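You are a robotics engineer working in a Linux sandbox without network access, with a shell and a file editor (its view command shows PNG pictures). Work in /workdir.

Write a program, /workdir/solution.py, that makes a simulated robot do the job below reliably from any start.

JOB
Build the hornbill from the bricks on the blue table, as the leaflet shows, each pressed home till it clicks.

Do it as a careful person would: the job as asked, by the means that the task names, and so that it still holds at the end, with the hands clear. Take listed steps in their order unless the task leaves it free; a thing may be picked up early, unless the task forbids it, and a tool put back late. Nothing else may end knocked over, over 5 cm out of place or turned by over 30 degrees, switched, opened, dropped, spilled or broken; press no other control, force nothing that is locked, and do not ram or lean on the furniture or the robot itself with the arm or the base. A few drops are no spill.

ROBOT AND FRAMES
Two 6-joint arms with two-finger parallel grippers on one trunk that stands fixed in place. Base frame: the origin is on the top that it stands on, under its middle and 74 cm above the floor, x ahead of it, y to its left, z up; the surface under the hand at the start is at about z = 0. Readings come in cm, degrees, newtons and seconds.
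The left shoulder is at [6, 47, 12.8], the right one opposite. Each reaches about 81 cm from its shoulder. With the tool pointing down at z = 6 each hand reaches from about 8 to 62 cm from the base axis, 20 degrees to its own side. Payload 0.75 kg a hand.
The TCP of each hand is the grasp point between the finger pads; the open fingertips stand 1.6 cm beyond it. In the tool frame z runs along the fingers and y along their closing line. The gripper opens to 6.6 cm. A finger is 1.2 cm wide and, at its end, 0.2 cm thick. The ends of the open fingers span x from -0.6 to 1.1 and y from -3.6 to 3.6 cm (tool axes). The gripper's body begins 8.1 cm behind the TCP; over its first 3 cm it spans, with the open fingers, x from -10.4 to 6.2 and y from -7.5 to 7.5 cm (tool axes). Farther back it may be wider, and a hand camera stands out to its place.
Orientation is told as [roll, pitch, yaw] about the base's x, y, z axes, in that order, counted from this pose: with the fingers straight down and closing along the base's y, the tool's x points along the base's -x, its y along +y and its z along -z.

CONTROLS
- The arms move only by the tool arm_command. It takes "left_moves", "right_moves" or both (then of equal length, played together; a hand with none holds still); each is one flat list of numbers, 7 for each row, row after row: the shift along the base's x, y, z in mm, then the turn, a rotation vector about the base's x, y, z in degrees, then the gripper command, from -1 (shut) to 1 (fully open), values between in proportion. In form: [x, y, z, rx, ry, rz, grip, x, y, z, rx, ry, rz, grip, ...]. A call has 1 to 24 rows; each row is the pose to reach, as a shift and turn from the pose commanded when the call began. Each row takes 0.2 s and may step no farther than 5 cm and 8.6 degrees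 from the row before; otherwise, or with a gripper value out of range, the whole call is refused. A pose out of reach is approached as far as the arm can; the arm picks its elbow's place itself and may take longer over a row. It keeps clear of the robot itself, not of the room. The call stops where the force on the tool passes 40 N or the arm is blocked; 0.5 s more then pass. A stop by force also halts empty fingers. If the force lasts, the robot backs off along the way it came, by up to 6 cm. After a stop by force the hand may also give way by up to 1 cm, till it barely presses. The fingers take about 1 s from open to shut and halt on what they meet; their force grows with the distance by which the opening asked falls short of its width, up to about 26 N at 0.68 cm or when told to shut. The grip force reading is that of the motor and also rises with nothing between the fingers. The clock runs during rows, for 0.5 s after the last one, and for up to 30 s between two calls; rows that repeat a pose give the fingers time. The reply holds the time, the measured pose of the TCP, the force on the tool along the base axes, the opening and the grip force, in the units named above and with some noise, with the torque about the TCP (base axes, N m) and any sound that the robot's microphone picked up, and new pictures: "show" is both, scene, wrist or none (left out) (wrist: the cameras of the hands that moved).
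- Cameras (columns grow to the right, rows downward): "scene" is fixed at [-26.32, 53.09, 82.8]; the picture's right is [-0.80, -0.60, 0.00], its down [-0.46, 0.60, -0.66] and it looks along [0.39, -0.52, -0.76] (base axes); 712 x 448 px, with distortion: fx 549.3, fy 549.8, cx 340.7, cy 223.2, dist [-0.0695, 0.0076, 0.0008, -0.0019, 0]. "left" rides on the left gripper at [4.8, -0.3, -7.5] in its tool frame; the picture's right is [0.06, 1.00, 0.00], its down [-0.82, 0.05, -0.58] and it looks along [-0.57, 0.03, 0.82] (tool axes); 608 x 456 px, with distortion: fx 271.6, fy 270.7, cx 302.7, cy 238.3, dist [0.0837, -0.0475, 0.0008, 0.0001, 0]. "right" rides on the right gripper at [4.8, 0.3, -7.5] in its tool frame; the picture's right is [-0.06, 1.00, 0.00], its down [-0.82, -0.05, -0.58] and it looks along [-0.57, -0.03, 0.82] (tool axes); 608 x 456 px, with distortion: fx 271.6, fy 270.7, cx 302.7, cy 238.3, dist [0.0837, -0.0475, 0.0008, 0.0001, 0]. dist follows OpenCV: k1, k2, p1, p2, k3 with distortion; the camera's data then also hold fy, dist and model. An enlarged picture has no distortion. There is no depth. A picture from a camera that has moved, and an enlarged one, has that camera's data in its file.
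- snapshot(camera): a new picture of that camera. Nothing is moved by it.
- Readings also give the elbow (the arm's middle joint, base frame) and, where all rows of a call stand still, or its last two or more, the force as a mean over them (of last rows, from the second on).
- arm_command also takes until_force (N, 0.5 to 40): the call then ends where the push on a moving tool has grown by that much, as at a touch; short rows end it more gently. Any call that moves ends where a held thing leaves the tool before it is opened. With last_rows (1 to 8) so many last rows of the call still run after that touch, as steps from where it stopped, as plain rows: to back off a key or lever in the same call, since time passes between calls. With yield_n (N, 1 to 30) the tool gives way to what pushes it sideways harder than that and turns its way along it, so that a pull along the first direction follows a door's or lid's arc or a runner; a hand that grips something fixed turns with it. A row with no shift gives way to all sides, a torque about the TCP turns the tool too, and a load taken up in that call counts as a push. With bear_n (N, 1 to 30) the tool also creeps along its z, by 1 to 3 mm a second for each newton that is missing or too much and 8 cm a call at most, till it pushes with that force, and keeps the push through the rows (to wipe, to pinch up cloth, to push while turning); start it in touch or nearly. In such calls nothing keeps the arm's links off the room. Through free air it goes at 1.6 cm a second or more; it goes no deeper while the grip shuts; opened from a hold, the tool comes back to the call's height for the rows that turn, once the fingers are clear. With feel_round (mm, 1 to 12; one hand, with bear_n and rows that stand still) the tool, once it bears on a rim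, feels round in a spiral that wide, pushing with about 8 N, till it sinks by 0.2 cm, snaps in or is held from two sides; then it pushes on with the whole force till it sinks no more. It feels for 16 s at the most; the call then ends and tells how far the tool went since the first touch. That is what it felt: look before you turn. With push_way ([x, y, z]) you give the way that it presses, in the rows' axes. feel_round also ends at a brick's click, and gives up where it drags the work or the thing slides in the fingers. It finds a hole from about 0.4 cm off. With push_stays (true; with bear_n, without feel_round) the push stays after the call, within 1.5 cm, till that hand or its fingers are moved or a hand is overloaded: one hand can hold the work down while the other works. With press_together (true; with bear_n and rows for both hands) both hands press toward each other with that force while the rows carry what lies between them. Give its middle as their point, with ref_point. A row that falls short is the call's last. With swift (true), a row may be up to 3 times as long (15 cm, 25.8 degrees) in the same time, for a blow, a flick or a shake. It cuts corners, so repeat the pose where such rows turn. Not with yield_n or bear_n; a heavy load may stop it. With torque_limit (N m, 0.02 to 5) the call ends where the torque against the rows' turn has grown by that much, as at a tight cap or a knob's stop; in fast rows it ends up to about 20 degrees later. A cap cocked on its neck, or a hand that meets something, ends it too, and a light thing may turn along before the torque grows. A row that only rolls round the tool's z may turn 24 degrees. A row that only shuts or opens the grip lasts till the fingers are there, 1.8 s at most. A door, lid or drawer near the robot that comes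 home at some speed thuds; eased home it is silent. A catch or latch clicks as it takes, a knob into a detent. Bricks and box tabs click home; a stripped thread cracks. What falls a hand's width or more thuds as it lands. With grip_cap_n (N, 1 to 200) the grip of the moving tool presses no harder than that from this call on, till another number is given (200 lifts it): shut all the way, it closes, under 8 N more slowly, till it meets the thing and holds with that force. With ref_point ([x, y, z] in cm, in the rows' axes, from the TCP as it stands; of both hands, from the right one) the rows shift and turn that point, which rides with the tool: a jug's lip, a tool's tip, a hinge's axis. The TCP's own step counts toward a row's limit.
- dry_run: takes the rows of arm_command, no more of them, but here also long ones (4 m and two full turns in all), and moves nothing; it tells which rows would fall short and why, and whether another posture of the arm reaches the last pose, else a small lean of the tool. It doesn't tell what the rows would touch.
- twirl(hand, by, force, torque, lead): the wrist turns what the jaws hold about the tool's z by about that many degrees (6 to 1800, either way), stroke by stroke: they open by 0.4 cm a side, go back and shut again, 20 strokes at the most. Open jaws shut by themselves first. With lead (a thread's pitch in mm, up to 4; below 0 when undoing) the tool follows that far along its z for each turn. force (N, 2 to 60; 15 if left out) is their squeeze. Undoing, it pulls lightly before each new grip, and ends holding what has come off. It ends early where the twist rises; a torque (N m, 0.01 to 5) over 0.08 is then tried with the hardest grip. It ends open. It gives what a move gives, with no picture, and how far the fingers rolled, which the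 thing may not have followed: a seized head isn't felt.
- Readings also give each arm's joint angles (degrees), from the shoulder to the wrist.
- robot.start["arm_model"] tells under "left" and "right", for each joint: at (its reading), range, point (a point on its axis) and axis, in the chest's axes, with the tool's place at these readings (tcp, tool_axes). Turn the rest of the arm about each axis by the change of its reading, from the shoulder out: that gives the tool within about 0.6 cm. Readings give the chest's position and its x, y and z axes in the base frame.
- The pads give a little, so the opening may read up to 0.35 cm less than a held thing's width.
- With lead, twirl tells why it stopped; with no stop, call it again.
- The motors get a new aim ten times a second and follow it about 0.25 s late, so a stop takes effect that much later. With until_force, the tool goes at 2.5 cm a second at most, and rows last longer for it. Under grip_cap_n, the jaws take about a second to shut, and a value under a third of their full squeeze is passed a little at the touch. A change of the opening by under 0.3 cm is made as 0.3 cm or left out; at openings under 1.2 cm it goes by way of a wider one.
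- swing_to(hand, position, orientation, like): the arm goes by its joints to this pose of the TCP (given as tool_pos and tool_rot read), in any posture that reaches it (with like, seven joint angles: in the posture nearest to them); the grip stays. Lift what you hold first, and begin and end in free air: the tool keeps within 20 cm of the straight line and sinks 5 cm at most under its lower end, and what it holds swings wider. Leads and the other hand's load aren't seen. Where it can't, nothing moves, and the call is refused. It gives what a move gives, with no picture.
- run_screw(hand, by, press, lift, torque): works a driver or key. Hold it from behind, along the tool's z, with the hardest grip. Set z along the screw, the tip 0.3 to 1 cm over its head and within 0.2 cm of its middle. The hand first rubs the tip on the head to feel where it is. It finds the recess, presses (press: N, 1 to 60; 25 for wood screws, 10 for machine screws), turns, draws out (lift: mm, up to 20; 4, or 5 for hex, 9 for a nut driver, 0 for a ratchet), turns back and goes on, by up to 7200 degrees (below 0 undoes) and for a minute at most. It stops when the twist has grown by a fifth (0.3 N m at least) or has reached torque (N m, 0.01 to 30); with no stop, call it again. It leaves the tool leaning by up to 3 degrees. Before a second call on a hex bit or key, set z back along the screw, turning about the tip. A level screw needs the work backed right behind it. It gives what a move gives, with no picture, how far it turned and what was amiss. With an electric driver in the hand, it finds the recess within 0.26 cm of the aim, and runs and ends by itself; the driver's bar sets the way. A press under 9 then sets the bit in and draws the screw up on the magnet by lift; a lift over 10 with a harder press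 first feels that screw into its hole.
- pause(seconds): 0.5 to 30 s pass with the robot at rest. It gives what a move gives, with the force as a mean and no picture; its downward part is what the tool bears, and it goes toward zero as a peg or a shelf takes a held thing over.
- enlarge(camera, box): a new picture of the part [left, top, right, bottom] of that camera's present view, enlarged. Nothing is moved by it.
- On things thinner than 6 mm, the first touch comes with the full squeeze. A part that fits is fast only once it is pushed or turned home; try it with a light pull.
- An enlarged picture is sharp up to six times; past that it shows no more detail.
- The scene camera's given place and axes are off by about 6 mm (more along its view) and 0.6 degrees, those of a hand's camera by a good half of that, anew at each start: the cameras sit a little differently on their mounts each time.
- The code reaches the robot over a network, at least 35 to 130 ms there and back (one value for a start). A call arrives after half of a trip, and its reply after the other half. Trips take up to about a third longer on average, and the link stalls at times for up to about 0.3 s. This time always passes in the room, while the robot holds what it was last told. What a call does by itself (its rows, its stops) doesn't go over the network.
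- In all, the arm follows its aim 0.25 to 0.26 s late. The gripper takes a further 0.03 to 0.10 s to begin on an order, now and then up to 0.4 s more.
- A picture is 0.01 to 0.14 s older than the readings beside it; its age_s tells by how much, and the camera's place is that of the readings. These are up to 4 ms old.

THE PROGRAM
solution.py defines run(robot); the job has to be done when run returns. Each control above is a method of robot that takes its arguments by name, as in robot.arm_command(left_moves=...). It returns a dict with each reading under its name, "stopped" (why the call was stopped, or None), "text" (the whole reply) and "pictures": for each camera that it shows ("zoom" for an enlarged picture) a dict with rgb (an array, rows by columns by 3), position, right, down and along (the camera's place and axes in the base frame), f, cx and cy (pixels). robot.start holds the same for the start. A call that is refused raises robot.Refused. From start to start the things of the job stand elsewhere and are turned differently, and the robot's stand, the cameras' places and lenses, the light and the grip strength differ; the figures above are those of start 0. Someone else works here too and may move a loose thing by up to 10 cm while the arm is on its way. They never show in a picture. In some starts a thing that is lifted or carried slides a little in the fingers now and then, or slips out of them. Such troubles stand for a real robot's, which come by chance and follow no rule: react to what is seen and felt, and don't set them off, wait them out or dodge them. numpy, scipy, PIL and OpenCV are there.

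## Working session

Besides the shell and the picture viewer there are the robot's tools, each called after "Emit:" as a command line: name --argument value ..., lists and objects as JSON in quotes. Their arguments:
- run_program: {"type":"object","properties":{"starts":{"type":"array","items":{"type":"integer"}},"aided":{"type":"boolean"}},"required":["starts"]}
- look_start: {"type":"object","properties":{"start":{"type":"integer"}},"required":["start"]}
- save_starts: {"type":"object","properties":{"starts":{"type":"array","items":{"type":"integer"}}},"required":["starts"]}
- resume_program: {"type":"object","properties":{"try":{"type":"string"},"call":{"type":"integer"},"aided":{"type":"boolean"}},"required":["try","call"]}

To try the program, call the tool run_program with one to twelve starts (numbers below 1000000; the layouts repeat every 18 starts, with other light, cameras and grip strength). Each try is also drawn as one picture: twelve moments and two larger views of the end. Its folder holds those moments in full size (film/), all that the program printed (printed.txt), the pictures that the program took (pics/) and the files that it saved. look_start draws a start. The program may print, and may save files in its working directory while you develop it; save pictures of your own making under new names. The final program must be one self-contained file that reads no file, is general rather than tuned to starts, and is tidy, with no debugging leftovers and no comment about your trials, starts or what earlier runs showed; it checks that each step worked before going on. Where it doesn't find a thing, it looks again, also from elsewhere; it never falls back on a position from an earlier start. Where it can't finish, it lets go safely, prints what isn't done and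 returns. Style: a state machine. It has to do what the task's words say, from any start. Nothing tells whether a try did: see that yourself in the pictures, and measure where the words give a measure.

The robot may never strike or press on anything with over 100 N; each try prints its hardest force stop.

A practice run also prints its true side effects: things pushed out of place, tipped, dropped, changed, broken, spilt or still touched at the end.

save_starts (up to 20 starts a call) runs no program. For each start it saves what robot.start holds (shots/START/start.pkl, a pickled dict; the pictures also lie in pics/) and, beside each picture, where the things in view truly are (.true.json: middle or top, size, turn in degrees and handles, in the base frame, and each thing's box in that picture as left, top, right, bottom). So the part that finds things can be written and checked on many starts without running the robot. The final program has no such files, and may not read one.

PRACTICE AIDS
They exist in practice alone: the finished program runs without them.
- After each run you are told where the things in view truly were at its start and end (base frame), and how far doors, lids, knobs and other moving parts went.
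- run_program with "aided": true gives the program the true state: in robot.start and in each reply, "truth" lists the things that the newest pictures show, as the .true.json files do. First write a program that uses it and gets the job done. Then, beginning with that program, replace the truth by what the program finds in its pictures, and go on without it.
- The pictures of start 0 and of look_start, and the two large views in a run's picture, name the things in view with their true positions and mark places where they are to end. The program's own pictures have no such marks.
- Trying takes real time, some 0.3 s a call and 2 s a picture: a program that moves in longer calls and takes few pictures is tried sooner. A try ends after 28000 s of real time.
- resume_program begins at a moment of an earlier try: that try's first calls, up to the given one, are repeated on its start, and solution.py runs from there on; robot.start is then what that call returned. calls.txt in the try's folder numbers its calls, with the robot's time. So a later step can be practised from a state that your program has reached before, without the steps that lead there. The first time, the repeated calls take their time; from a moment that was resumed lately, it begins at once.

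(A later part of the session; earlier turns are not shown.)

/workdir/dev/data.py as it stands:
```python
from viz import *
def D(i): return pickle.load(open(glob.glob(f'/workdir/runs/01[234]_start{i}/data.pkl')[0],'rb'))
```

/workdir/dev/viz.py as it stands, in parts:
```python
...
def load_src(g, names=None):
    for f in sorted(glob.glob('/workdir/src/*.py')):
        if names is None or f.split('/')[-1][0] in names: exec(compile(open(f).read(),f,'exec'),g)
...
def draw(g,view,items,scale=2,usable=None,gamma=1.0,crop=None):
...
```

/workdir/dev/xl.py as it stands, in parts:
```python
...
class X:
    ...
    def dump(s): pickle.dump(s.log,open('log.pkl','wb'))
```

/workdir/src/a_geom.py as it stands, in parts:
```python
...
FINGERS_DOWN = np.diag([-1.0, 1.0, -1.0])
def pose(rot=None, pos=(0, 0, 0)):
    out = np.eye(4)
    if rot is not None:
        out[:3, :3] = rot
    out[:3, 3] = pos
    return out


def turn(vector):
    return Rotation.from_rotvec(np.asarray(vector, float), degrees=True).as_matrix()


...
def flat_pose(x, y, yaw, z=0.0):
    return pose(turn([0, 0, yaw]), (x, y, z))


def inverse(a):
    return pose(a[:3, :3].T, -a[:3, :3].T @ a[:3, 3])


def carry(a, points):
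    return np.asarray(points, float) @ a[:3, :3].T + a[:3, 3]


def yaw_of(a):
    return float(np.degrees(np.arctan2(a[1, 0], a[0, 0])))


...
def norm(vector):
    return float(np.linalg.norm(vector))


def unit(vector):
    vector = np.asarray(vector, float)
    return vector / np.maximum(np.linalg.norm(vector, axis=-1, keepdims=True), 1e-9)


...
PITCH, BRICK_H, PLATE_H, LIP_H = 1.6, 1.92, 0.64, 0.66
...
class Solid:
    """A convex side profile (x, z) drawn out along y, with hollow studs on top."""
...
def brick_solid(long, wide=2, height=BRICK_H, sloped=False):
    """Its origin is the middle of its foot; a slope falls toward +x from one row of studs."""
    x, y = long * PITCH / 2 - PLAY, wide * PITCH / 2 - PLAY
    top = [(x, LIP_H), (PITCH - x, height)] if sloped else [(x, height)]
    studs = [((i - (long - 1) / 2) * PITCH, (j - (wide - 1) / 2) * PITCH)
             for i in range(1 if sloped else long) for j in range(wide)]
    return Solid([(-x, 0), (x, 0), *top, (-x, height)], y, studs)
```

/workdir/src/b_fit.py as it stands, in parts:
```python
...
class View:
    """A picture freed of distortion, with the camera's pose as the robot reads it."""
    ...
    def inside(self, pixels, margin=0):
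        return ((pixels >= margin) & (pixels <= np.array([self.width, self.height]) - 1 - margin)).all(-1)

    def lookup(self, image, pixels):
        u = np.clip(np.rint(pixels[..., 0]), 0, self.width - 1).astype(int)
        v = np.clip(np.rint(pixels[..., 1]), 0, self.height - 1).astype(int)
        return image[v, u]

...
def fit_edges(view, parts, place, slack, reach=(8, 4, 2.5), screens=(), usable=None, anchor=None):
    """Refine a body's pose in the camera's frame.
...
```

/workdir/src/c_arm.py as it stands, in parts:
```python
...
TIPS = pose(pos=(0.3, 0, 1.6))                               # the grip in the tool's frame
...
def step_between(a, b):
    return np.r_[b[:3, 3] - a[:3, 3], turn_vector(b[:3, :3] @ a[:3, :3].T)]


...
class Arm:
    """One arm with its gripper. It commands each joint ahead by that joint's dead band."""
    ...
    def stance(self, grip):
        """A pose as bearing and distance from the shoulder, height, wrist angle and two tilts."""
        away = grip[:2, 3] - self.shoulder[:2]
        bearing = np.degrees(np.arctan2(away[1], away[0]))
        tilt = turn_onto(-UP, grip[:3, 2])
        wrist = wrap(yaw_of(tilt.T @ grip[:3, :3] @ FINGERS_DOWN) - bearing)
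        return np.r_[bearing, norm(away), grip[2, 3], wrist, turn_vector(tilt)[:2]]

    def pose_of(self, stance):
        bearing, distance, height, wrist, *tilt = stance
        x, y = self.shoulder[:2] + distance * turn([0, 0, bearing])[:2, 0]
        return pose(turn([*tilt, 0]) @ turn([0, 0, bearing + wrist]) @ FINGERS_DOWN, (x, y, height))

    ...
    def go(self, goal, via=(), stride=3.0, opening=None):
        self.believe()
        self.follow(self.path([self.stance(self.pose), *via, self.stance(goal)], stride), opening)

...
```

View /workdir/v/a.png

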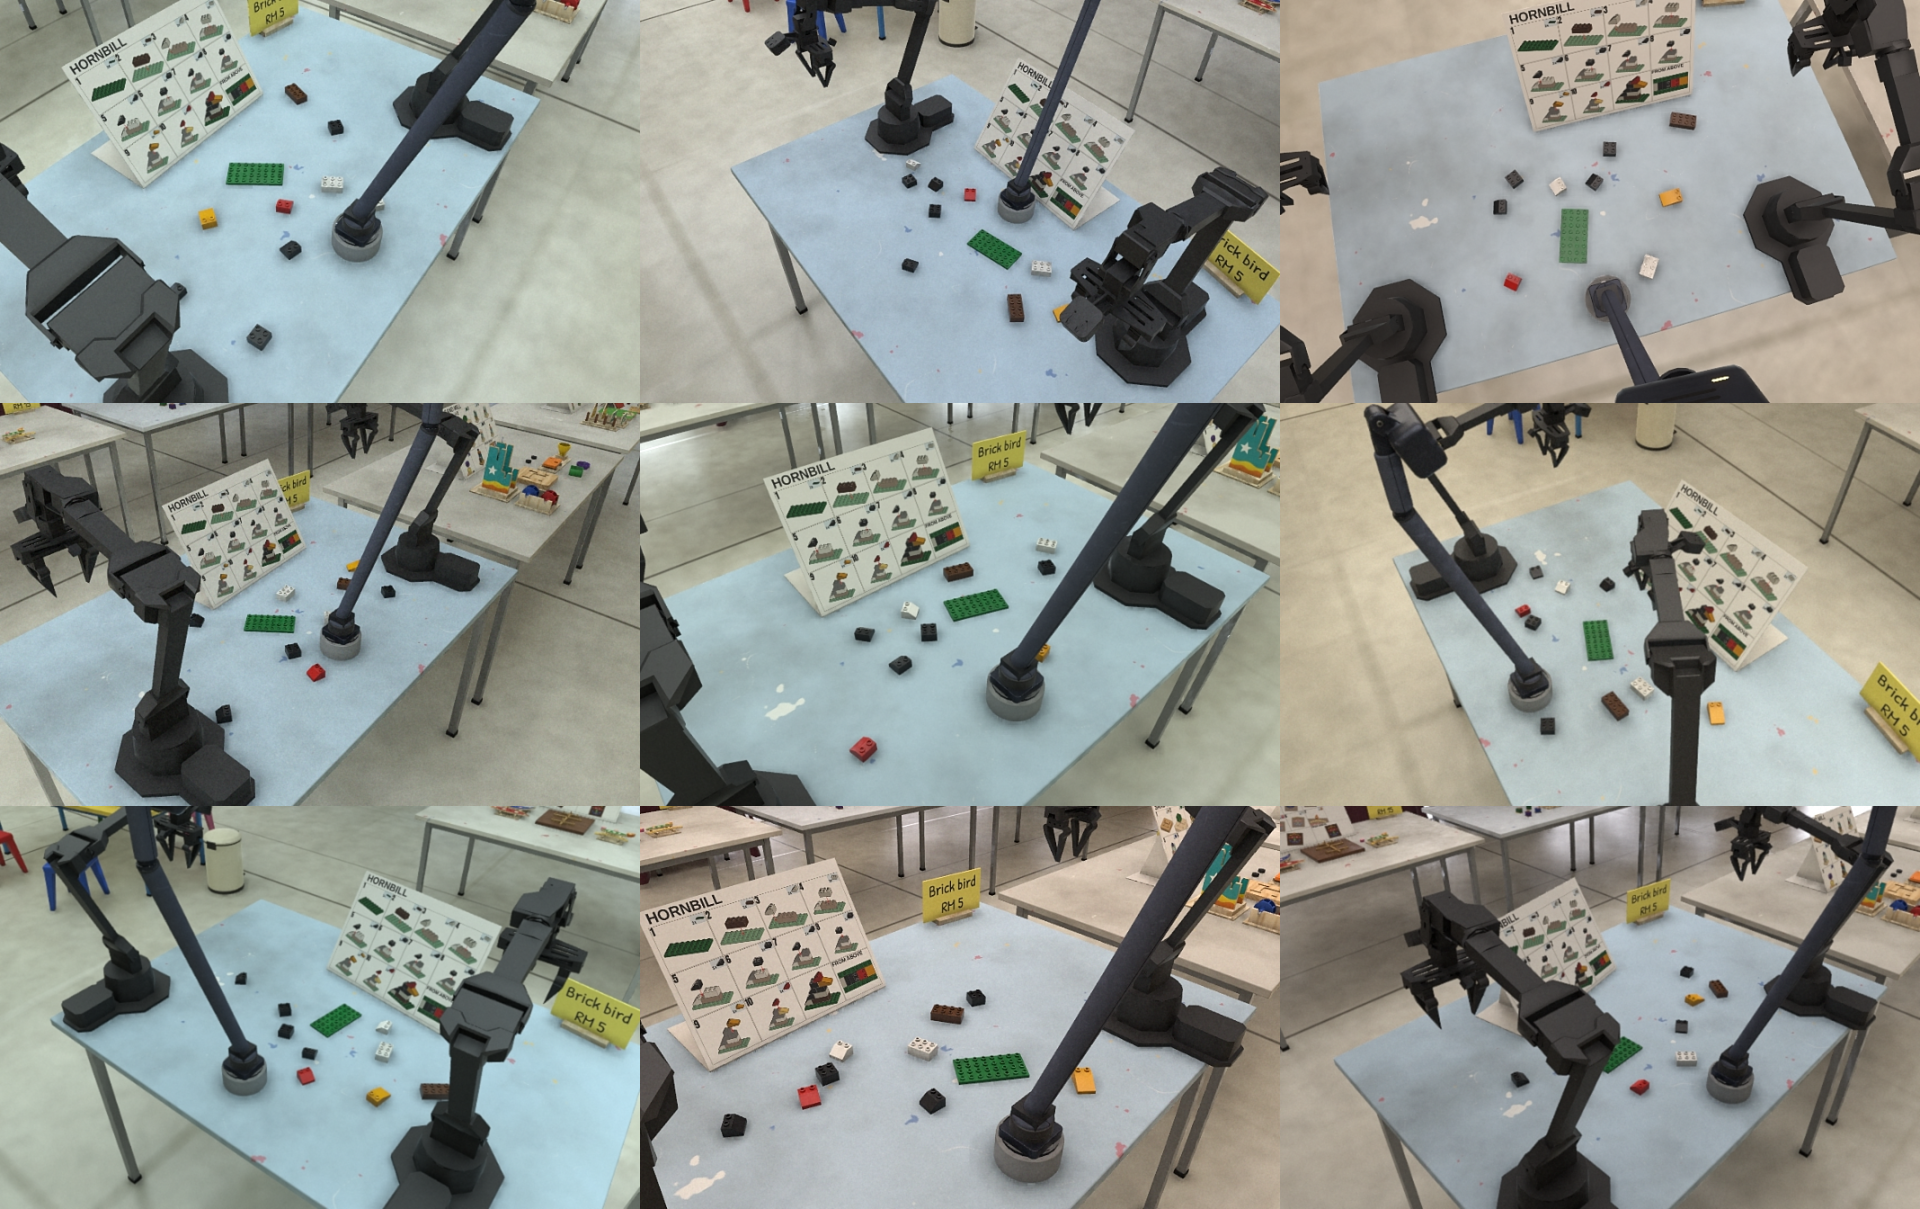

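View /workdir/v/b.png

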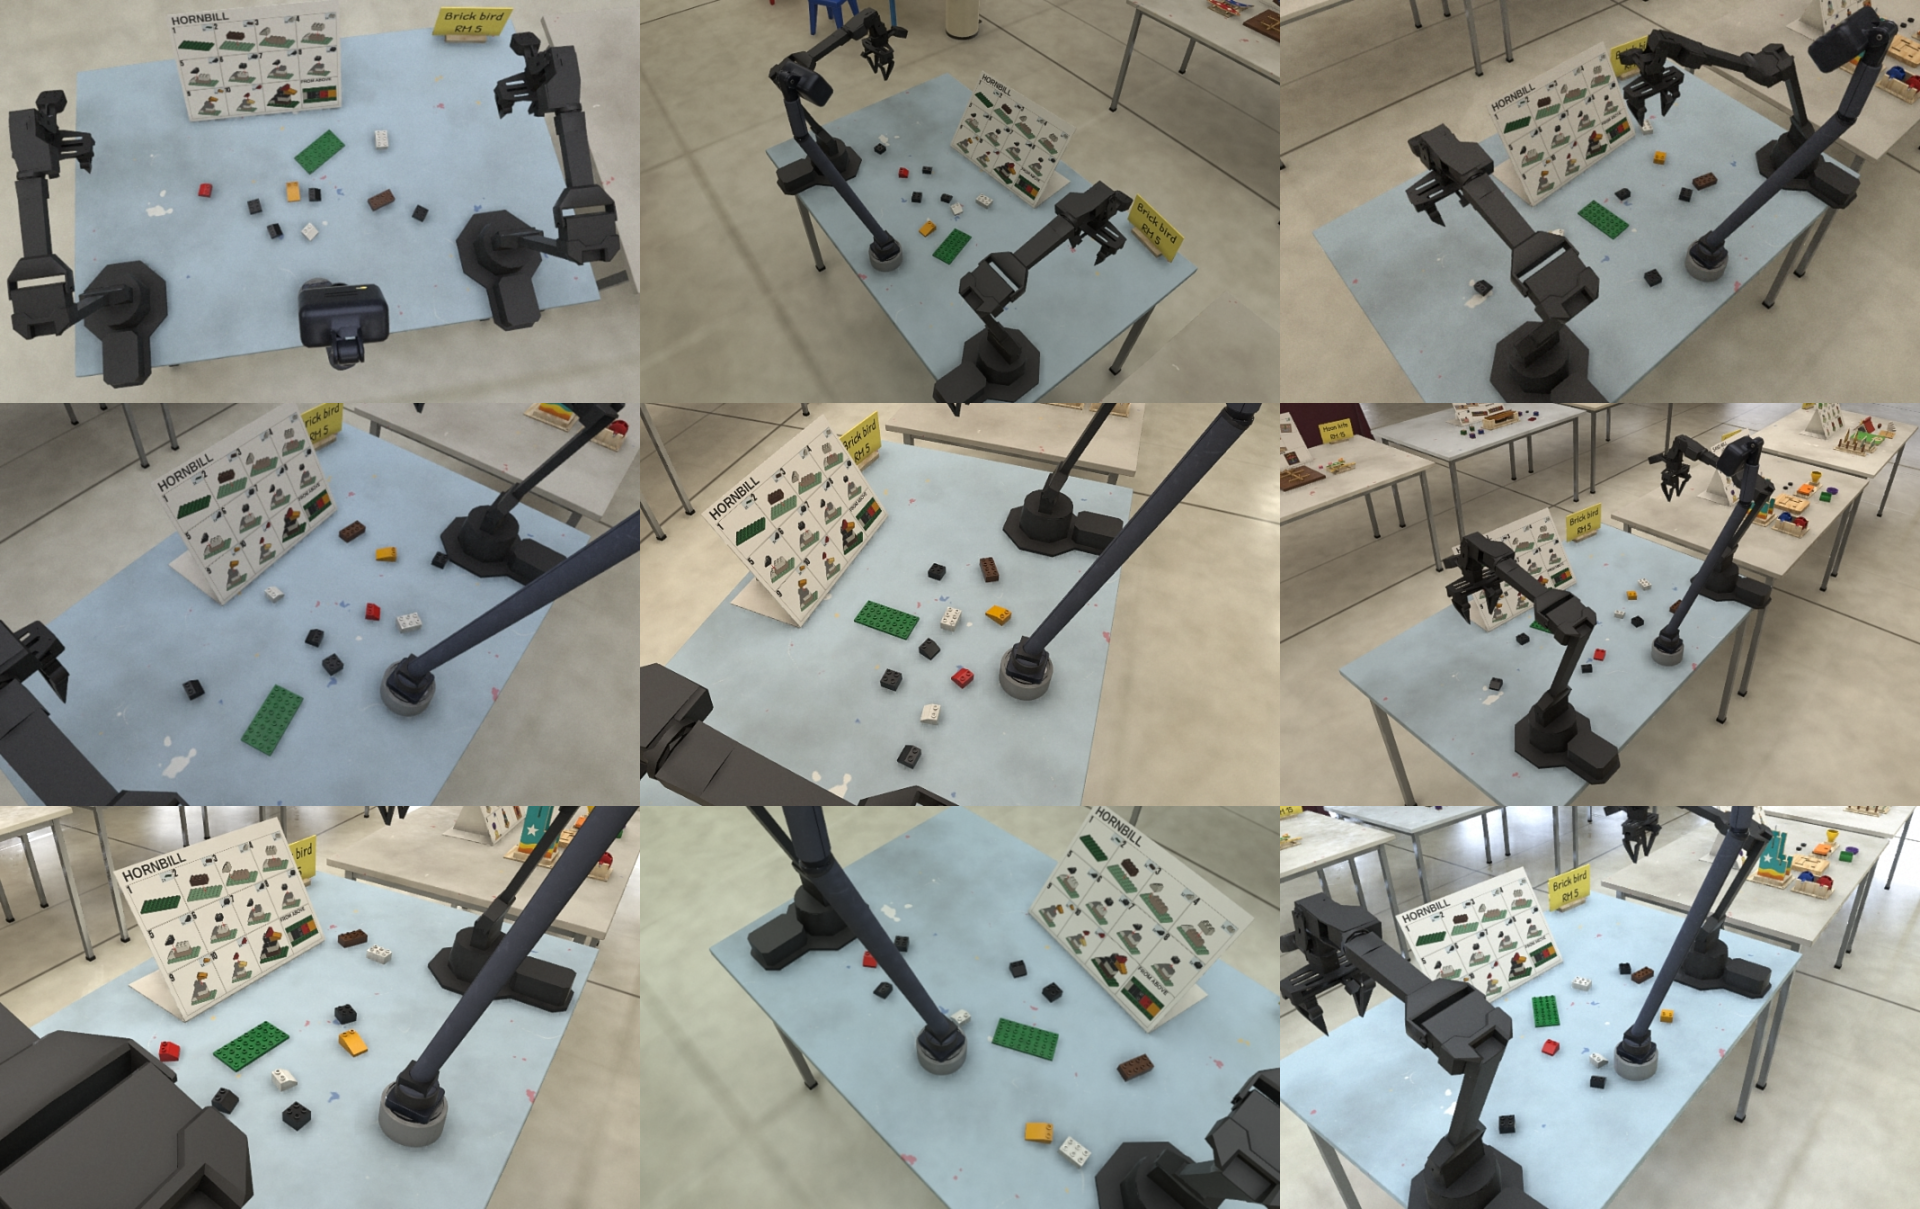

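```bash
cd /workdir/dev; python - <<'E'
from data import *
for i in range(18): print(i,np.array(D(i)['scene']['pictures']['scene']['position']),end='; ')
E
```

```text
0 [-26.32  53.09  82.8 ]; 1 [ 78.31  66.4  104.6 ]; 2 [-2.86  4.05 98.37]; 3 [-57.96  82.83  84.13]; 4 [-32.06  42.42  67.36]; 5 [-23.75 -68.13 102.98]; 6 [-59.7  -60.22  88.16]; 7 [-29.43  46.9   61.34]; 8 [-39.97  82.28  83.14]; 9 [-18.69   4.27 130.6 ]; 10 [-42.6  -88.68 131.68]; 11 [-37.72  71.74 107.69]; 12 [-9.59 42.31 81.17]; 13 [-3.65 53.83 78.96]; 14 [-59.26 113.95 109.99]; 15 [-16.88  54.43  62.99]; 16 [-33.58 -35.02  86.37]; 17 [-46.23  79.97  82.72]; 
```

```bash
cd /workdir
cat > src/d_find.py <<'E'


# ----------------------------------------------------------------------------
# Finding things on the table
# ----------------------------------------------------------------------------

class Kind:
    """A sort of part: its name, colour and shape, and the turns that leave it the same."""

    def __init__(self, name, colour, long, wide=2, height=BRICK_H, sloped=False):
        self.name, self.colour = name, colour
        self.solid = brick_solid(long, wide, height, sloped)
        self.parts = [(self.solid, np.eye(4))]
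        self.period = 360 if sloped else 90 if long == wide else 180
        self.twins = [flat_pose(0, 0, yaw) for yaw in range(0, 360, self.period)]
        rim = self.solid.points[self.solid.kinds == 1]
        self.hull = np.concatenate([self.solid.corners, rim[::2]])


PLATE = Kind("green base plate", "green", 8, 4, PLATE_H)
BROWN_2X4 = Kind("brown 2x4 brick", "brown", 4)
WHITE_2X3 = Kind("white 2x3 brick", "white", 3)
WHITE_SLOPE = Kind("white 2x2 slope", "white", 2, sloped=True)
BLACK_2X2 = Kind("black 2x2 brick", "black", 2)
BLACK_SLOPE = Kind("black 2x2 slope", "black", 2, sloped=True)
YELLOW_SLOPE = Kind("yellow 2x3 slope", "yellow", 3, sloped=True)
RED_SLOPE = Kind("red 2x2 slope", "red", 2, sloped=True)
KINDS = [PLATE, BROWN_2X4, WHITE_2X3, WHITE_SLOPE, BLACK_2X2, BLACK_SLOPE, YELLOW_SLOPE, RED_SLOPE]

LEAFLET = Solid([(-9.65, 0), (9.65, 0), (3.9, 26.5)], 21.0, step=0.5)     # it leans back toward +x


def on_table(view, pixels, height=0.0):
    """Where the rays through these pixels come down to that height."""
    rays = view.rays(pixels) @ view.pose[:3, :3].T
    reach = (height - view.pose[2, 3]) / np.minimum(rays[..., 2:], -1e-3)
    return view.pose[:3, 3] + rays * reach


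def project(view, points):
    return view.pixels(carry(inverse(view.pose), points))


def within_work_area(points):
    return (points[..., 0] > -12) & (points[..., 0] < 62) & (np.abs(points[..., 1]) < 56)


def colour_masks(view):
    """The picture sorted by colour, judged against the table: the bluest bright surface."""
    logs = np.log(cv2.GaussianBlur(view.rgb.astype(np.float32), (0, 0), 0.9) + 8)
    red, green, blue = np.moveaxis(logs, 2, 0)
    tones = np.dstack([logs.mean(2), red - blue, green - (red + blue) / 2])
    grid = np.stack(np.meshgrid(np.arange(0, view.width, 4), np.arange(0, view.height, 4)), -1)
    likely = within_work_area(on_table(view, grid)) & view.valid[::4, ::4]
    samples = tones[::4, ::4][likely if likely.sum() > 200 else view.valid[::4, ::4]]
    samples = samples[samples[:, 0] > np.percentile(samples[:, 0], 90) - 0.55]
    samples = samples[samples[:, 1] < np.percentile(samples[:, 1], 25) + 0.05]
    light, warm, green = np.moveaxis(tones - np.median(samples, 0), 2, 0)
    plain = (light > -0.55) & (np.abs(green) < 0.07)
    masks = {
        "table": plain & (np.abs(warm) < 0.085),
        "white": plain & (warm >= 0.085) & (warm < 0.36),
        "black": (light <= -0.55) & (warm < 0.28) & (np.abs(green) < 0.12),
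        "brown": (light < -0.35) & (warm >= 0.28) & (warm < 0.95) & (green > -0.2) & (green < 0.04),
        "red": (warm > 0.55) & (green <= -0.2),
        "yellow": (warm > 0.6) & (green > 0.07),
        "green": (warm < 0.4) & (green > 0.13),
    }
    return {name: mask & view.valid for name, mask in masks.items()}


class Blob:
    """A patch of one colour that has the size of a part and lies on the table."""

    def __init__(self, colour, mask, point, box):
        self.colour, self.mask, self.point, self.box = colour, mask, point, box


def find_blobs(view, colours=("green", "brown", "white", "black", "yellow", "red")):
    masks, blobs = colour_masks(view), []
    scale = view.f[0] / norm(on_table(view, np.array([view.width, view.height]) / 2) - view.pose[:3, 3])
    brush = cv2.getStructuringElement(cv2.MORPH_ELLIPSE, (2 * max(1, int(0.12 * scale)) + 1,) * 2)
    for colour in colours:
        mask = cv2.medianBlur(masks[colour].astype(np.uint8), 3)
        mask = cv2.morphologyEx(cv2.morphologyEx(mask, cv2.MORPH_CLOSE, brush), cv2.MORPH_OPEN, brush)
        for outline in cv2.findContours(mask, cv2.RETR_EXTERNAL, cv2.CHAIN_APPROX_NONE)[0]:
            left, top, width, height = cv2.boundingRect(outline)
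            point = on_table(view, (left + width / 2, top + height / 2), 1.0)
            per_cm = view.f[0] / norm(point - view.pose[:3, 3])
            area, length = cv2.contourArea(outline) / per_cm ** 2, max(width, height) / per_cm
            least, most, longest = (12, 150, 20) if colour == "green" else (2.5, 50, 11)
            if not (least < area < most and length < longest and within_work_area(point)):
                continue
            shape = cv2.drawContours(np.zeros_like(mask), [outline], -1, 1, -1)
            away = cv2.distanceTransform(1 - shape, cv2.DIST_L2, 3) / per_cm
            ring = (away > 0.5) & (away < 1.3) & view.valid & ~masks["black"]
            if ring.any() and masks["table"][ring].mean() > 0.45:
                blobs.append(Blob(colour, shape > 0, point, (left, top, left + width, top + height)))
    return blobs


def silhouette(view, parts_hull, place):
    """The pixels that a convex body covers when it lies at place in the camera's frame."""
    corners = cv2.convexHull(np.rint(view.pixels(carry(place, parts_hull))).clip(-5e3, 5e3).astype(np.int32))
    return cv2.fillConvexPoly(np.zeros((view.height, view.width), np.uint8), corners, 1) > 0


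def overlap(view, blob, kind, place):
    """How well a blob and a part's silhouette agree, from 0 to 1."""
    shape = silhouette(view, kind.hull, place) & view.valid
    return (shape & blob.mask).sum() / max((shape | blob.mask).sum(), 1)


def identify(view, blob):
    """The kind and pose (in the camera's frame) that explain a blob best, and how well."""
    to_camera, guesses = inverse(view.pose), []
    middle = np.argwhere(blob.mask).mean(0)[::-1]
    for kind in KINDS:
        if kind.colour != blob.colour:
            continue
        ring = []
        for yaw in range(0, kind.period, 10):
            place = to_camera @ flat_pose(*blob.point[:2], yaw)
            for _ in range(2):
                moments = cv2.moments(cv2.convexHull(view.pixels(carry(place, kind.hull)).astype(np.float32)))
                centre = np.array([moments["m10"], moments["m01"]]) / max(moments["m00"], 1e-6)
                shift = on_table(view, middle, 1.0) - on_table(view, centre, 1.0)
                place = to_camera @ pose(pos=shift) @ view.pose @ place
            ring.append((overlap(view, blob, kind, place), place))
        guesses += [(score, kind, place) for k, (score, place) in enumerate(ring)
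                    if score >= max(ring[k - 1][0], ring[(k + 1) % len(ring)][0])]
    guesses.sort(key=lambda guess: -guess[0])
    results = []
    for _, kind, place in guesses[:7]:
        per_cm = view.f[0] / place[2, 3]
        reach = np.geomspace(max(3.0, 0.35 * per_cm), 2.0, 6)
        place, support = fit_edges(view, kind.parts, place, (1.5, 1.5, 1.5, 3, 3, 10), reach)
        results.append((support.mean() * overlap(view, blob, kind, place) ** 0.5, kind, place))
    return max(results, key=lambda result: result[0])


def find_leaflet(view):
    """The leaflet's pose: a printed white face that rises from a straight edge on the table."""
    masks = colour_masks(view)
    table, paper = masks["table"].astype(np.float32), masks["white"].astype(np.float32)
    ink = cv2.dilate(masks["green"].astype(np.uint8), np.ones((5, 5))).astype(np.float32)
    foot, top = LEAFLET.corners[0] * (1, 0, 1), LEAFLET.corners[-1] * (1, 0, 1)

    def face(across, up):
        return np.array([foot + (top - foot) * u + (0, a, 0) for a in across for u in up])

    row = np.linspace(-19.5, 19.5, 14)
    tests = [(paper - table, face(row, (0.03, 0.09)), 1.0),
             (paper - table, face((-20.2, 20.2), np.linspace(0.05, 0.95, 10)), 1.0),
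             (table - paper, face(row, (0,)) - (1.0, 0, 0), 1.0),
             (table - paper, face((-22, 22), np.linspace(0.0, 0.3, 5)), 0.5),
             (ink, face(row[1:-1], np.linspace(0.08, 0.8, 9)), 4.0)]
    best = np.array([20.0, 0.0, 0.0])
    for spans, strides, blur in (((60, 45, 180), (3, 3, 12), 4.0), ((5, 5, 12), (1, 1, 3), 1.5),
                                 ((1.2, 1.2, 3), (0.4, 0.4, 1), 0.8)):
        lines = [middle + np.arange(-span, span + 0.01, stride) for middle, span, stride in zip(best, spans, strides)]
        spots = np.array([(x, y, 0) for x in lines[0] for y in lines[1]])
        scores = np.zeros((len(lines[2]), len(spots)))
        for image, points, weight in tests:
            image = cv2.GaussianBlur(image, (0, 0), blur)
            for k, yaw in enumerate(lines[2]):
                pixels = project(view, spots[:, None] + points @ turn([0, 0, yaw]).T)
                scores[k] += weight * (view.lookup(image, pixels) * view.inside(pixels)).mean(1)
        facing = np.array([(spots - view.pose[:3, 3]) @ turn([0, 0, yaw])[:, 0] > 0 for yaw in lines[2]])
        k, n = np.unravel_index(np.argmax(np.where(facing, scores, -9)), scores.shape)
        best = np.array([*spots[n, :2], lines[2][k]])
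    return flat_pose(*best), scores[k, n]
E
cd dev; cat > t8.py <<'E'
from data import *
load_src(globals(),'abcd')
ims=[]
for i in range(18):
    d=D(i); a=View(d['start']['pictures']['scene']); b=View(d['scene']['pictures']['scene'])
    la,lb=[cv2.GaussianBlur(v.rgb.mean(2),(0,0),1.5) for v in(a,b)]
    b.rgb=np.where((la>1.3*lb)[...,None],a.rgb,b.rgb)
    t=time.time(); W,s=find_leaflet(b)
    T=[o for c in('scene','left','right') for o in json.load(open(f'../shots/{i}/pics/000_{c}.true.json'))['things'] if o['name']=='leaflet']
    print(i,round(s,2),W[:2,3],round(yaw_of(W)),T and (W[:2,3]-T[0]['centre'][:2],round(yaw_of(W)-T[0]['yaw']-90)),round(time.time()-t,1))
    if i in(1,3,6,8,14,17): ims.append(draw(globals(),b,[([(LEAFLET,np.eye(4))],inverse(b.pose)@W)],1))
cv2.imwrite('../v/a.png',grid(ims,3,(600,378)))
E
python t8.py
```

```text
0 3.74 [58.6 -6.6] 0 (array([ 3. , -1.9]), 0) 0.6
1 3.17 [-17.4  -8. ] -180 [] 0.6
2 3.98 [ 53.6 -15.6] -1 (array([ 0., -1.]), 0) 0.5
3 3.6 [ 46.4 -10.4] 2 (array([0.6, 0.2]), -2) 0.5
4 3.82 [50.6 -4. ] -2 (array([0.4, 0.7]), -2) 0.5
5 2.93 [53.4  2. ] 4 (array([-0.2, -0.6]), 0) 0.5
6 3.7 [56.4 -8. ] -13 (array([2.8, 3.5]), -4) 0.5
7 3.75 [62.6  6.4] -1 (array([0.7, 1.1]), -3) 0.5
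8 2.7 [60.  -8.6] 15 (array([  1.1, -10.6]), 3) 0.5
9 4.04 [65.   4.6] -3 (array([ 2.8, -1.9]), -1) 0.5
10 3.64 [58. 11.] 6 (array([0., 1.]), 1) 0.5
11 3.65 [53.  2.] 2 (array([-0.9,  1.6]), -2) 0.5
12 3.71 [ 52.4 -12. ] -3 (array([0.2, 1. ]), -2) 0.6
13 3.87 [ 56.4 -15.4] -4 (array([-0.7,  2. ]), -2) 0.5
14 2.91 [57.4  9.6] -5 (array([-2.6,  3.3]), 0) 0.5
15 3.71 [ 54.4 -19.6] -9 (array([1.3, 0.2]), -2) 0.5
16 3.9 [48.  -9.4] -12 (array([ 0. , -0.5]), 1) 0.5
17 3.56 [53. -7.] -4 (array([-0.8, -0.5]), 1) 0.5
```

View /workdir/v/a.png

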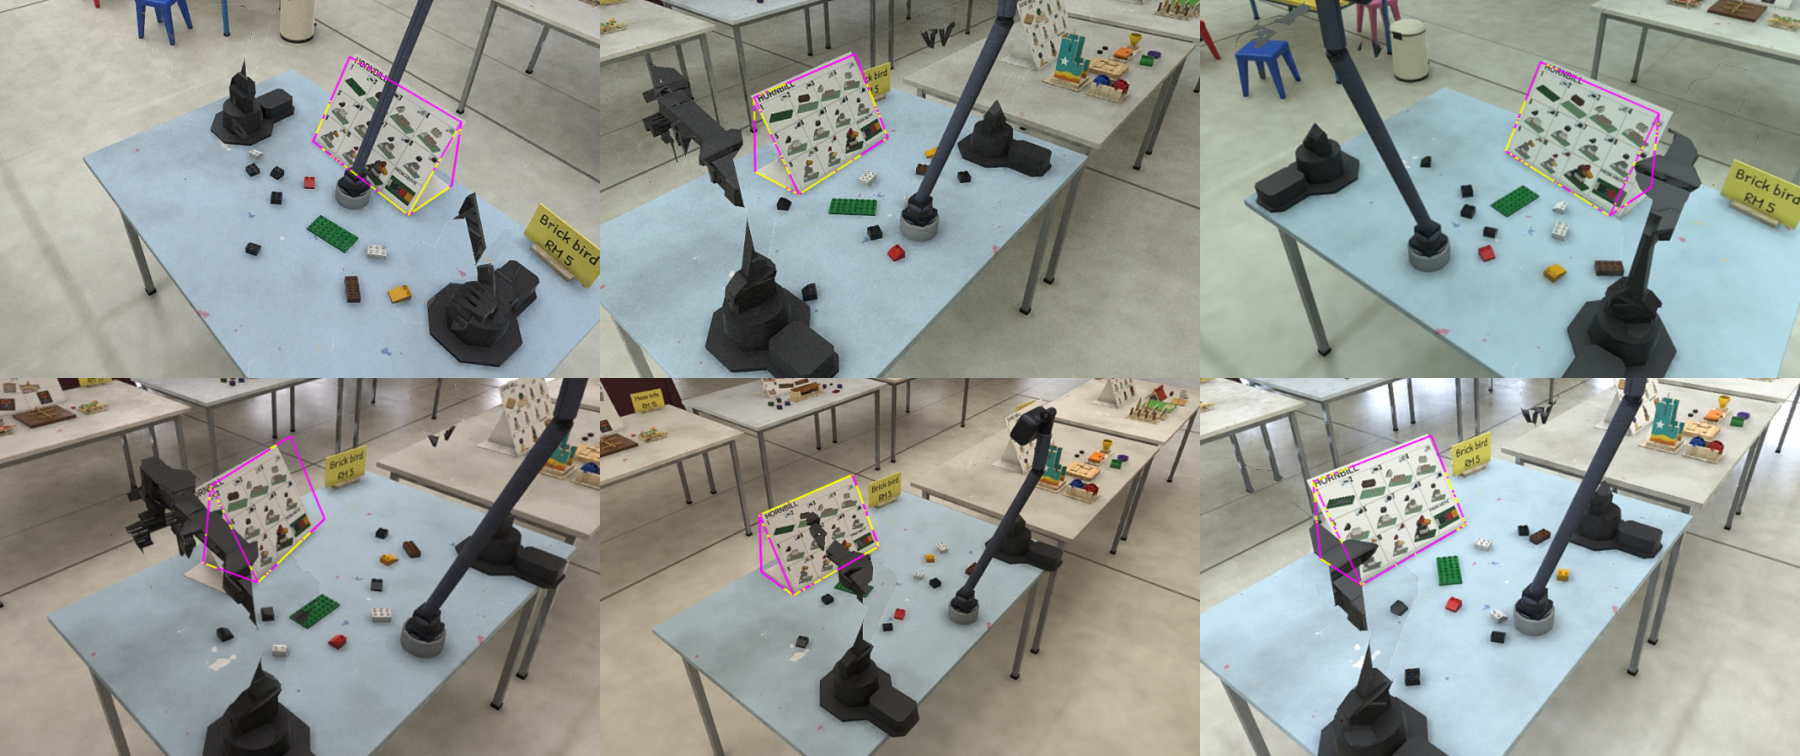

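```bash
cd /workdir; cat > dev/e9.py <<'E'
def run(robot):
    a=Arm(robot,'right'); b=Arm(robot,'left')
    for m,sg in((a,-1),(b,1)):
        st=m.stance(m.pose); m.go(m.pose_of([40*sg,21,28,0,0,0]),[np.r_[st[0],min(st[1],38),max(st[2],24),st[3:]],np.r_[st[0],24,28,0,0,0]])
    r=robot.snapshot(camera='scene'); cv2.imwrite('park.png',r['pictures']['scene']['rgb'][:,:,::-1])
    T0=a.aim@inverse(TIPS); first=True; texts={}
    def dry(sts):
        rows=[[*step_between(T0,a.pose_of(s)@inverse(TIPS))*[10,10,10,1,1,1],1] for s in sts]
        return robot.dry_run(right_moves=np.ravel(rows).tolist())
    for az,r,z in [(70,13,.7),(70,16,.7),(70,20,.7),(70,13,9),(30,45,.7),(30,45,12),(30,52,.7),(30,52,12),(30,56,.7),(30,56,9),(30,58,.7),(88,38,.7),(97,37,.7),(85,45,.7)]:
        out=''
        for sg in(-1,1):
            ws=[sg*w for w in(0,30,60,90,120,140,155,168)]
            rep=dry([[az,25,20,0,0,0]]+[[az,r,z,w,0,0] for w in ws])
            if first: print({k:v for k,v in rep.items()}); first=False
            print(az,r,z,sg,rep['text'][:330].replace('\n',' | '))
E
cat src/a_geom.py src/b_fit.py src/c_arm.py dev/e9.py > solution.py
```

```text
(no output)
```

Emit:
run_program --starts '[8]'

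```text
start 8: the program ran to its end; ended at 13 s after 32 calls; force stops 0; side effects: none; picture: runs/015_start8/film.png
truly, at the start (base frame, cm): green base plate middle [26.1, 9.5, 0.5], turned -88.0 degrees; brown two-by-four brick middle [24.6, -31.7, 1.2], turned -32.0 degrees; white two-by-two sloped brick middle [21.9, 26.1, 1.2], turned -47.0 degrees; white two-by-three brick middle [12.4, -0.4, 1.2], turned -135.0 degrees; black two-by-two sloped brick middle [21.0, -9.9, 1.2], turned 126.0 degrees; black two-by-two brick middle [33.2, 19.6, 1.2], turned 144.0 degrees; black two-by-two sloped brick middle [35.2, 31.8, 1.2], turned -102.0 degrees; black two-by-two brick middle [36.7, -32.9, 1.2], turned 104.0 degrees; yellow two-by-three sloped brick middle [26.4, -23.0, 1.2], turned -98.0 degrees; red two-by-two sloped brick middle [14.2, 14.3, 1.2], turned 3.0 degrees; leaflet middle [58.9, 2.0, 13.3], turned -78.0 degrees
truly, at the end (base frame, cm): green base plate middle [26.1, 9.5, 0.5], turned -88.0 degrees; brown two-by-four brick middle [24.6, -31.7, 1.2], turned -32.0 degrees; white two-by-two sloped brick middle [21.9, 26.1, 1.2], turned -47.0 degrees; white two-by-three brick middle [12.4, -0.4, 1.2], turned -135.0 degrees; black two-by-two sloped brick middle [21.0, -9.9, 1.2], turned 126.0 degrees; black two-by-two brick middle [33.2, 19.6, 1.2], turned 144.0 degrees; black two-by-two sloped brick middle [35.2, 31.8, 1.2], turned -102.0 degrees; black two-by-two brick middle [36.7, -32.9, 1.2], turned 104.0 degrees; yellow two-by-three sloped brick middle [26.4, -23.0, 1.2], turned -98.0 degrees; red two-by-two sloped brick middle [14.2, 14.3, 1.2], turned 3.0 degrees
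y row is in reach
30 45 12 1 right hand would fall short: row 6, 7, 8, 9 (row 6: joint 6 at its end (1 is at the shoulder); short by 0.1 cm and 65.0 degrees; another posture of the arm reaches the last pose)
30 52 0.7 -1 every row is in reach
30 52 0.7 1 right hand would fall short: row 6, 7, 8, 9 (row 6: joint 6 at its end (1 is at the shoulder); short by 0.1 cm and 65.0 degrees; another posture of the arm reaches the last pose)
30 52 12 -1 every row is in reach
30 52 12 1 right hand would fall short: row 6, 7, 8, 9 (row 6: joint 6 at its end (1 is at the shoulder); short by 0.1 cm and 65.0 degrees; another posture of the arm reaches the last pose)
30 56 0.7 -1 every row is in reach
30 56 0.7 1 right hand would fall short: row 6, 7, 8, 9 (row 6: joint 6 at its end (1 is at the shoulder); short by 0.1 cm and 65.0 degrees; another posture of the arm reaches the last pose)
30 56 9 -1 every row is in reach
30 56 9 1 right hand would fall short: row 6, 7, 8, 9 (row 6: joint 6 at its end (1 is at the shoulder); short by 0.1 cm and 65.0 degrees; another posture of the arm reaches the last pose)
30 58 0.7 -1 every row is in reach
30 58 0.7 1 right hand would fall short: row 6, 7, 8, 9 (row 6: joint 6 at its end (1 is at the shoulder); short by 0.1 cm and 65.0 degrees; another posture of the arm reaches the last pose)
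88 38 0.7 -1 every row is in reach
88 38 0.7 1 right hand would fall short: row 3, 4, 5, 6, 7, 8, 9 (row 3: the arm would meet the robot's body; short by 0.0 cm and 5.0 degrees; another posture of the arm reaches the last pose)
97 37 0.7 -1 right hand would fall short: row 2, 3, 5, 6, 7, 8, 9 (row 2: the arm would meet the robot's body; short by 4.6 cm and 0.0 degrees; another posture of the arm reaches the last pose)
97 37 0.7 1 right hand would fall short: row 2, 3, 4, 5, 6, 7, 8, 9 (row 2: the arm would meet the robot's body; short by 4.6 cm and 0.0 degrees; another posture of the arm reaches the last pose)
85 45 0.7 -1 right hand would fall short: row 2, 3, 4, 5, 6, 7, 8, 9 (row 2: the arm would meet the robot's body; short by 1.6 cm and 0.0 degrees; no clear posture reaches the last pose from here; it does with the tool turned by [-2.0, 15.0, 0.0] degrees about the base axes)
85 45 0.7 1 right hand would fall short: row 2, 3, 4, 5, 6, 7, 8, 9 (row 2: the arm would meet the robot's body; short by 1.6 cm and 0.0 degrees; no clear posture reaches the last pose from here; it does with the tool turned by [4.0, 14.0, 0.0] degrees about the base axes)
```

```bash
cd /workdir; head -c 3800 runs/015_start8/printed.txt
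```

```text
{'stopped': None, 'text': "right hand would fall short: row 2, 3, 4, 5, 6, 7, 8, 9 (row 2: the arm would meet the robot's body; short by 0.6 cm and 0.0 degrees; no clear posture reaches the last pose from here; it does with the tool turned by [-15.0, 2.0, 0.0] degrees about the base axes)", 'right hand would fall short': "row 2, 3, 4, 5, 6, 7, 8, 9 (row 2: the arm would meet the robot's body; short by 0.6 cm and 0.0 degrees; no clear posture reaches the last pose from here; it does with the tool turned by [-15.0, 2.0, 0.0] degrees about the base axes)", 'pictures': {}}
70 13 0.7 -1 right hand would fall short: row 2, 3, 4, 5, 6, 7, 8, 9 (row 2: the arm would meet the robot's body; short by 0.6 cm and 0.0 degrees; no clear posture reaches the last pose from here; it does with the tool turned by [-15.0, 2.0, 0.0] degrees about the base axes)
70 13 0.7 1 right hand would fall short: row 2, 3, 4, 5, 6, 7, 8, 9 (row 2: the arm would meet the robot's body; short by 0.6 cm and 0.0 degrees; no clear posture reaches the last pose from here; it does with the tool turned by [-29.0, -7.0, 0.0] degrees about the base axes)
70 16 0.7 -1 right hand would fall short: row 4, 5, 6, 7, 8, 9 (row 4: the arm would meet the robot's body; short by 0.2 cm and 31.0 degrees; another posture of the arm reaches the last pose)
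70 16 0.7 1 right hand would fall short: row 4, 5, 6, 7, 8, 9 (row 4: the arm would meet the robot's body; short by 0.1 cm and 22.0 degrees; another posture of the arm reaches the last pose)
70 20 0.7 -1 every row is in reach
70 20 0.7 1 right hand would fall short: row 5, 6, 7, 8, 9 (row 5: joint 6 at its end (1 is at the shoulder); short by 0.1 cm and 98.0 degrees; another posture of the arm reaches the last pose)
70 13 9 -1 every row is in reach
70 13 9 1 right hand would fall short: row 5, 6, 7, 8, 9 (row 5: joint 6 at its end (1 is at the shoulder); short by 0.2 cm and 99.0 degrees; another posture of the arm reaches the last pose)
30 45 0.7 -1 every row is in reach
30 45 0.7 1 right hand would fall short: row 6, 7, 8, 9 (row 6: joint 6 at its end (1 is at the shoulder); short by 0.2 cm and 65.0 degrees; another posture of the arm reaches the last pose)
30 45 12 -1 every row is in reach
30 45 12 1 right hand would fall short: row 6, 7, 8, 9 (row 6: joint 6 at its end (1 is at the shoulder); short by 0.1 cm and 65.0 degrees; another posture of the arm reaches the last pose)
30 52 0.7 -1 every row is in reach
30 52 0.7 1 right hand would fall short: row 6, 7, 8, 9 (row 6: joint 6 at its end (1 is at the shoulder); short by 0.1 cm and 65.0 degrees; another posture of the arm reaches the last pose)
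30 52 12 -1 every row is in reach
30 52 12 1 right hand would fall short: row 6, 7, 8, 9 (row 6: joint 6 at its end (1 is at the shoulder); short by 0.1 cm and 65.0 degrees; another posture of the arm reaches the last pose)
30 56 0.7 -1 every row is in reach
30 56 0.7 1 right hand would fall short: row 6, 7, 8, 9 (row 6: joint 6 at its end (1 is at the shoulder); short by 0.1 cm and 65.0 degrees; another posture of the arm reaches the last pose)
30 56 9 -1 every row is in reach
30 56 9 1 right hand would fall short: row 6, 7, 8, 9 (row 6: joint 6 at its end (1 is at the shoulder); short by 0.1 cm and 65.0 degrees; another posture of the arm reaches the last pose)
30 58 0.7 -1 every row is in reach
30 58 0.7 1 right hand would fall short: row 6, 7, 8, 9 (row 6: joint 6 at its end (1 is at the shoulder); short by 0.1 cm and 65.0 degrees; another posture of the arm reaches the last pose)
88 38 0.7 -1 every row is in reach
88 38 0.7 1 right hand would fall short: row 3, 4, 5, 6, 7, 8, 9 (row 3: the arm would meet the robot's body; short by 0.0 cm and 5.0 degrees; another posture of the arm reaches the last pose)
97 37 0.7 -1 right hand would fal
```

```bash
cd /workdir; cat > dev/e9.py <<'E'
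import re,pickle
def run(robot):
    a=Arm(robot,'right'); b=Arm(robot,'left')
    for m,sg in((a,0),(b,1)):
        st=m.stance(m.pose); m.go(m.pose_of([40*sg,21,28,0,0,0]),[np.r_[st[0],min(st[1],38),max(st[2],24),st[3:]],np.r_[st[0],24,28,0,0,0]])
    a.go(a.pose_of([60,28,14,0,0,0]))
    T0=a.aim@inverse(TIPS); y0=60; out=[]
    def row(G):
        s=a.stance(G); st=step_between(T0,G@inverse(TIPS)); w=st[3:]; want=s[0]+s[3]-y0
        st[3:]=min([w+k*360*unit(w) for k in(-1,0,1)],key=lambda v:abs(v[2]-want))
        return [*st*[10,10,10,1,1,1],1]
    def test(x,y,z,tilt):
        res=''
        ws=list(range(-165,166,30))
        for part in(ws[:4],ws[4:8],ws[8:]):
            rows=[]
            for w in part:
                s=a.stance(pose(FINGERS_DOWN,(x,y,z))); s[3]=w
                G=a.pose_of(s)@pose(turn([0,tilt,0]))
                rows+=[row(a.pose_of([60,28,14,w,0,0])),row(G)]
            t=robot.dry_run(right_moves=np.ravel(rows).tolist())['text']
            m=re.search(r'short: row ([\d, ]+)',t); bad=[int(k) for k in m.group(1).replace(',',' ').split()] if m else []
            for i,w in enumerate(part):
                res+='?' if 2*i+1 in bad else '.' if 2*i+2 in bad else 'O'; out.append((x,y,z,tilt,w,res[-1]))
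        return res
    for phi in(-90,-45,0,25):
        for d in(8.5,10,12,14,16):
            x,y=d*np.cos(np.radians(phi)),d*np.sin(np.radians(phi))
            print(phi,d,test(x,y,.7,0),test(x,y,9,0),*([test(x,y,.7,-20),test(x,y,.7,20)] if d<11 else []))
    for az in(70,100):
      for r in(12.5,14,16,18):
        x,y=6+r*np.cos(np.radians(az)),-47+r*np.sin(np.radians(az))
        print(az,r,test(x,y,.7,0),test(x,y,9,0),*([test(x,y,.7,-20),test(x,y,.7,20)] if r<15 else []))
    pickle.dump(out,open('dry.pkl','wb'))
E
cat src/a_geom.py src/b_fit.py src/c_arm.py dev/e9.py > solution.py
```

```text
(no output)
```

Emit:
run_program --starts '[8]'

```text
start 8: the program ran to its end; ended at 35 s after 243 calls; force stops 0; side effects: none; picture: runs/016_start8/film.png
truly, at the start (base frame, cm): green base plate middle [26.1, 9.5, 0.5], turned -88.0 degrees; brown two-by-four brick middle [24.6, -31.7, 1.2], turned -32.0 degrees; white two-by-two sloped brick middle [21.9, 26.1, 1.2], turned -47.0 degrees; white two-by-three brick middle [12.4, -0.4, 1.2], turned -135.0 degrees; black two-by-two sloped brick middle [21.0, -9.9, 1.2], turned 126.0 degrees; black two-by-two brick middle [33.2, 19.6, 1.2], turned 144.0 degrees; black two-by-two sloped brick middle [35.2, 31.8, 1.2], turned -102.0 degrees; black two-by-two brick middle [36.7, -32.9, 1.2], turned 104.0 degrees; yellow two-by-three sloped brick middle [26.4, -23.0, 1.2], turned -98.0 degrees; red two-by-two sloped brick middle [14.2, 14.3, 1.2], turned 3.0 degrees; leaflet middle [58.9, 2.0, 13.3], turned -78.0 degrees
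truly, at the end (base frame, cm): green base plate middle [26.1, 9.5, 0.5], turned -88.0 degrees; brown two-by-four brick middle [24.6, -31.7, 1.2], turned -32.0 degrees; white two-by-two sloped brick middle [21.9, 26.1, 1.2], turned -47.0 degrees; white two-by-three brick middle [12.4, -0.4, 1.2], turned -135.0 degrees; black two-by-two sloped brick middle [21.0, -9.9, 1.2], turned 126.0 degrees; black two-by-two brick middle [33.2, 19.6, 1.2], turned 144.0 degrees; black two-by-two sloped brick middle [35.2, 31.8, 1.2], turned -102.0 degrees; black two-by-two brick middle [36.7, -32.9, 1.2], turned 104.0 degrees; yellow two-by-three sloped brick middle [26.4, -23.0, 1.2], turned -98.0 degrees; red two-by-two sloped brick middle [14.2, 14.3, 1.2], turned 3.0 degrees
-90 8.5 O......?...O OOO.OO..O.OO ....OOO..... OO.....?..OO
-90 10 OO..O..?..OO OOOOOO.OOOOO ...OOOOO.... OO.....?.OOO
-90 12 OOOOO..OOOOO OOOOOO.OOOOO
-90 14 OOOOOOOOOOOO OOOOOOOOOOOO
-90 16 OOOOOOOOOOOO OOOOOOOOOOOO
-45 8.5 OOO...O..... OOOOOOO..OOO ......OOO... OOO.........
-45 10 OOOO..O..... OOOOOOOOOOOO O.O..OOOOO.. OOOO.......O
-45 12 OOOOOOO.OOOO OOOOOOOOOOOO
-45 14 OOOOOOOOOOOO OOOOOOOOOOOO
-45 16 OOOOOOOOOOOO OOOOOOOOOOOO
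0 8.5 ..OO.....?.. OOOOOOOOO.OO .......OOOO. .OOOO....?..
0 10 .OOOO..O..O. OOOOOOOOOOOO .......OOOOO .OOOOO...?..
0 12 OOOOOOOOOOOO OOOOOOOOOOOO
0 14 OOOOOOOOOOOO OOOOOOOOOOOO
0 16 OOOOOOOOOOOO OOOOOOOOOOOO
25 8.5 .?.OO.??.??. OOOOOOOOO.OO .???.??.OOO. ..OOO..?.???
25 10 ..OOOO..O.?. OOOOOOOOOOOO ........OOOO .OOOOO...??.
25 12 OOOOOOOOO.OO OOOOOOOOOOOO
25 14 OOOOOOOOOOOO OOOOOOOOOOOO
25 16 OOOOOOOOOOOO OOOOOOOOOOOO
70 12.5 ..??.?...??? O..OOOO...OO O..?.?.?.??O .???.OO..???
70 14 ......O..... OOOOOOOOOOOO O..........O .?...OO....?
70 16 O....OOO...O OOOOOOOOOOOO
70 18 OOOOOOOOOOOO OOOOOOOOOOOO
100 12.5 .???...?.??? O....O.....O O.??.?.?.??O .???.OO..???
100 14 ..??.O...??. O...OOO...OO O.??.?.?.?OO .???OOO..???
100 16 O....OO....O OOOOOOOOOOOO
100 18 OOOOOOOOOOOO OOOOOOOOOOOO
```

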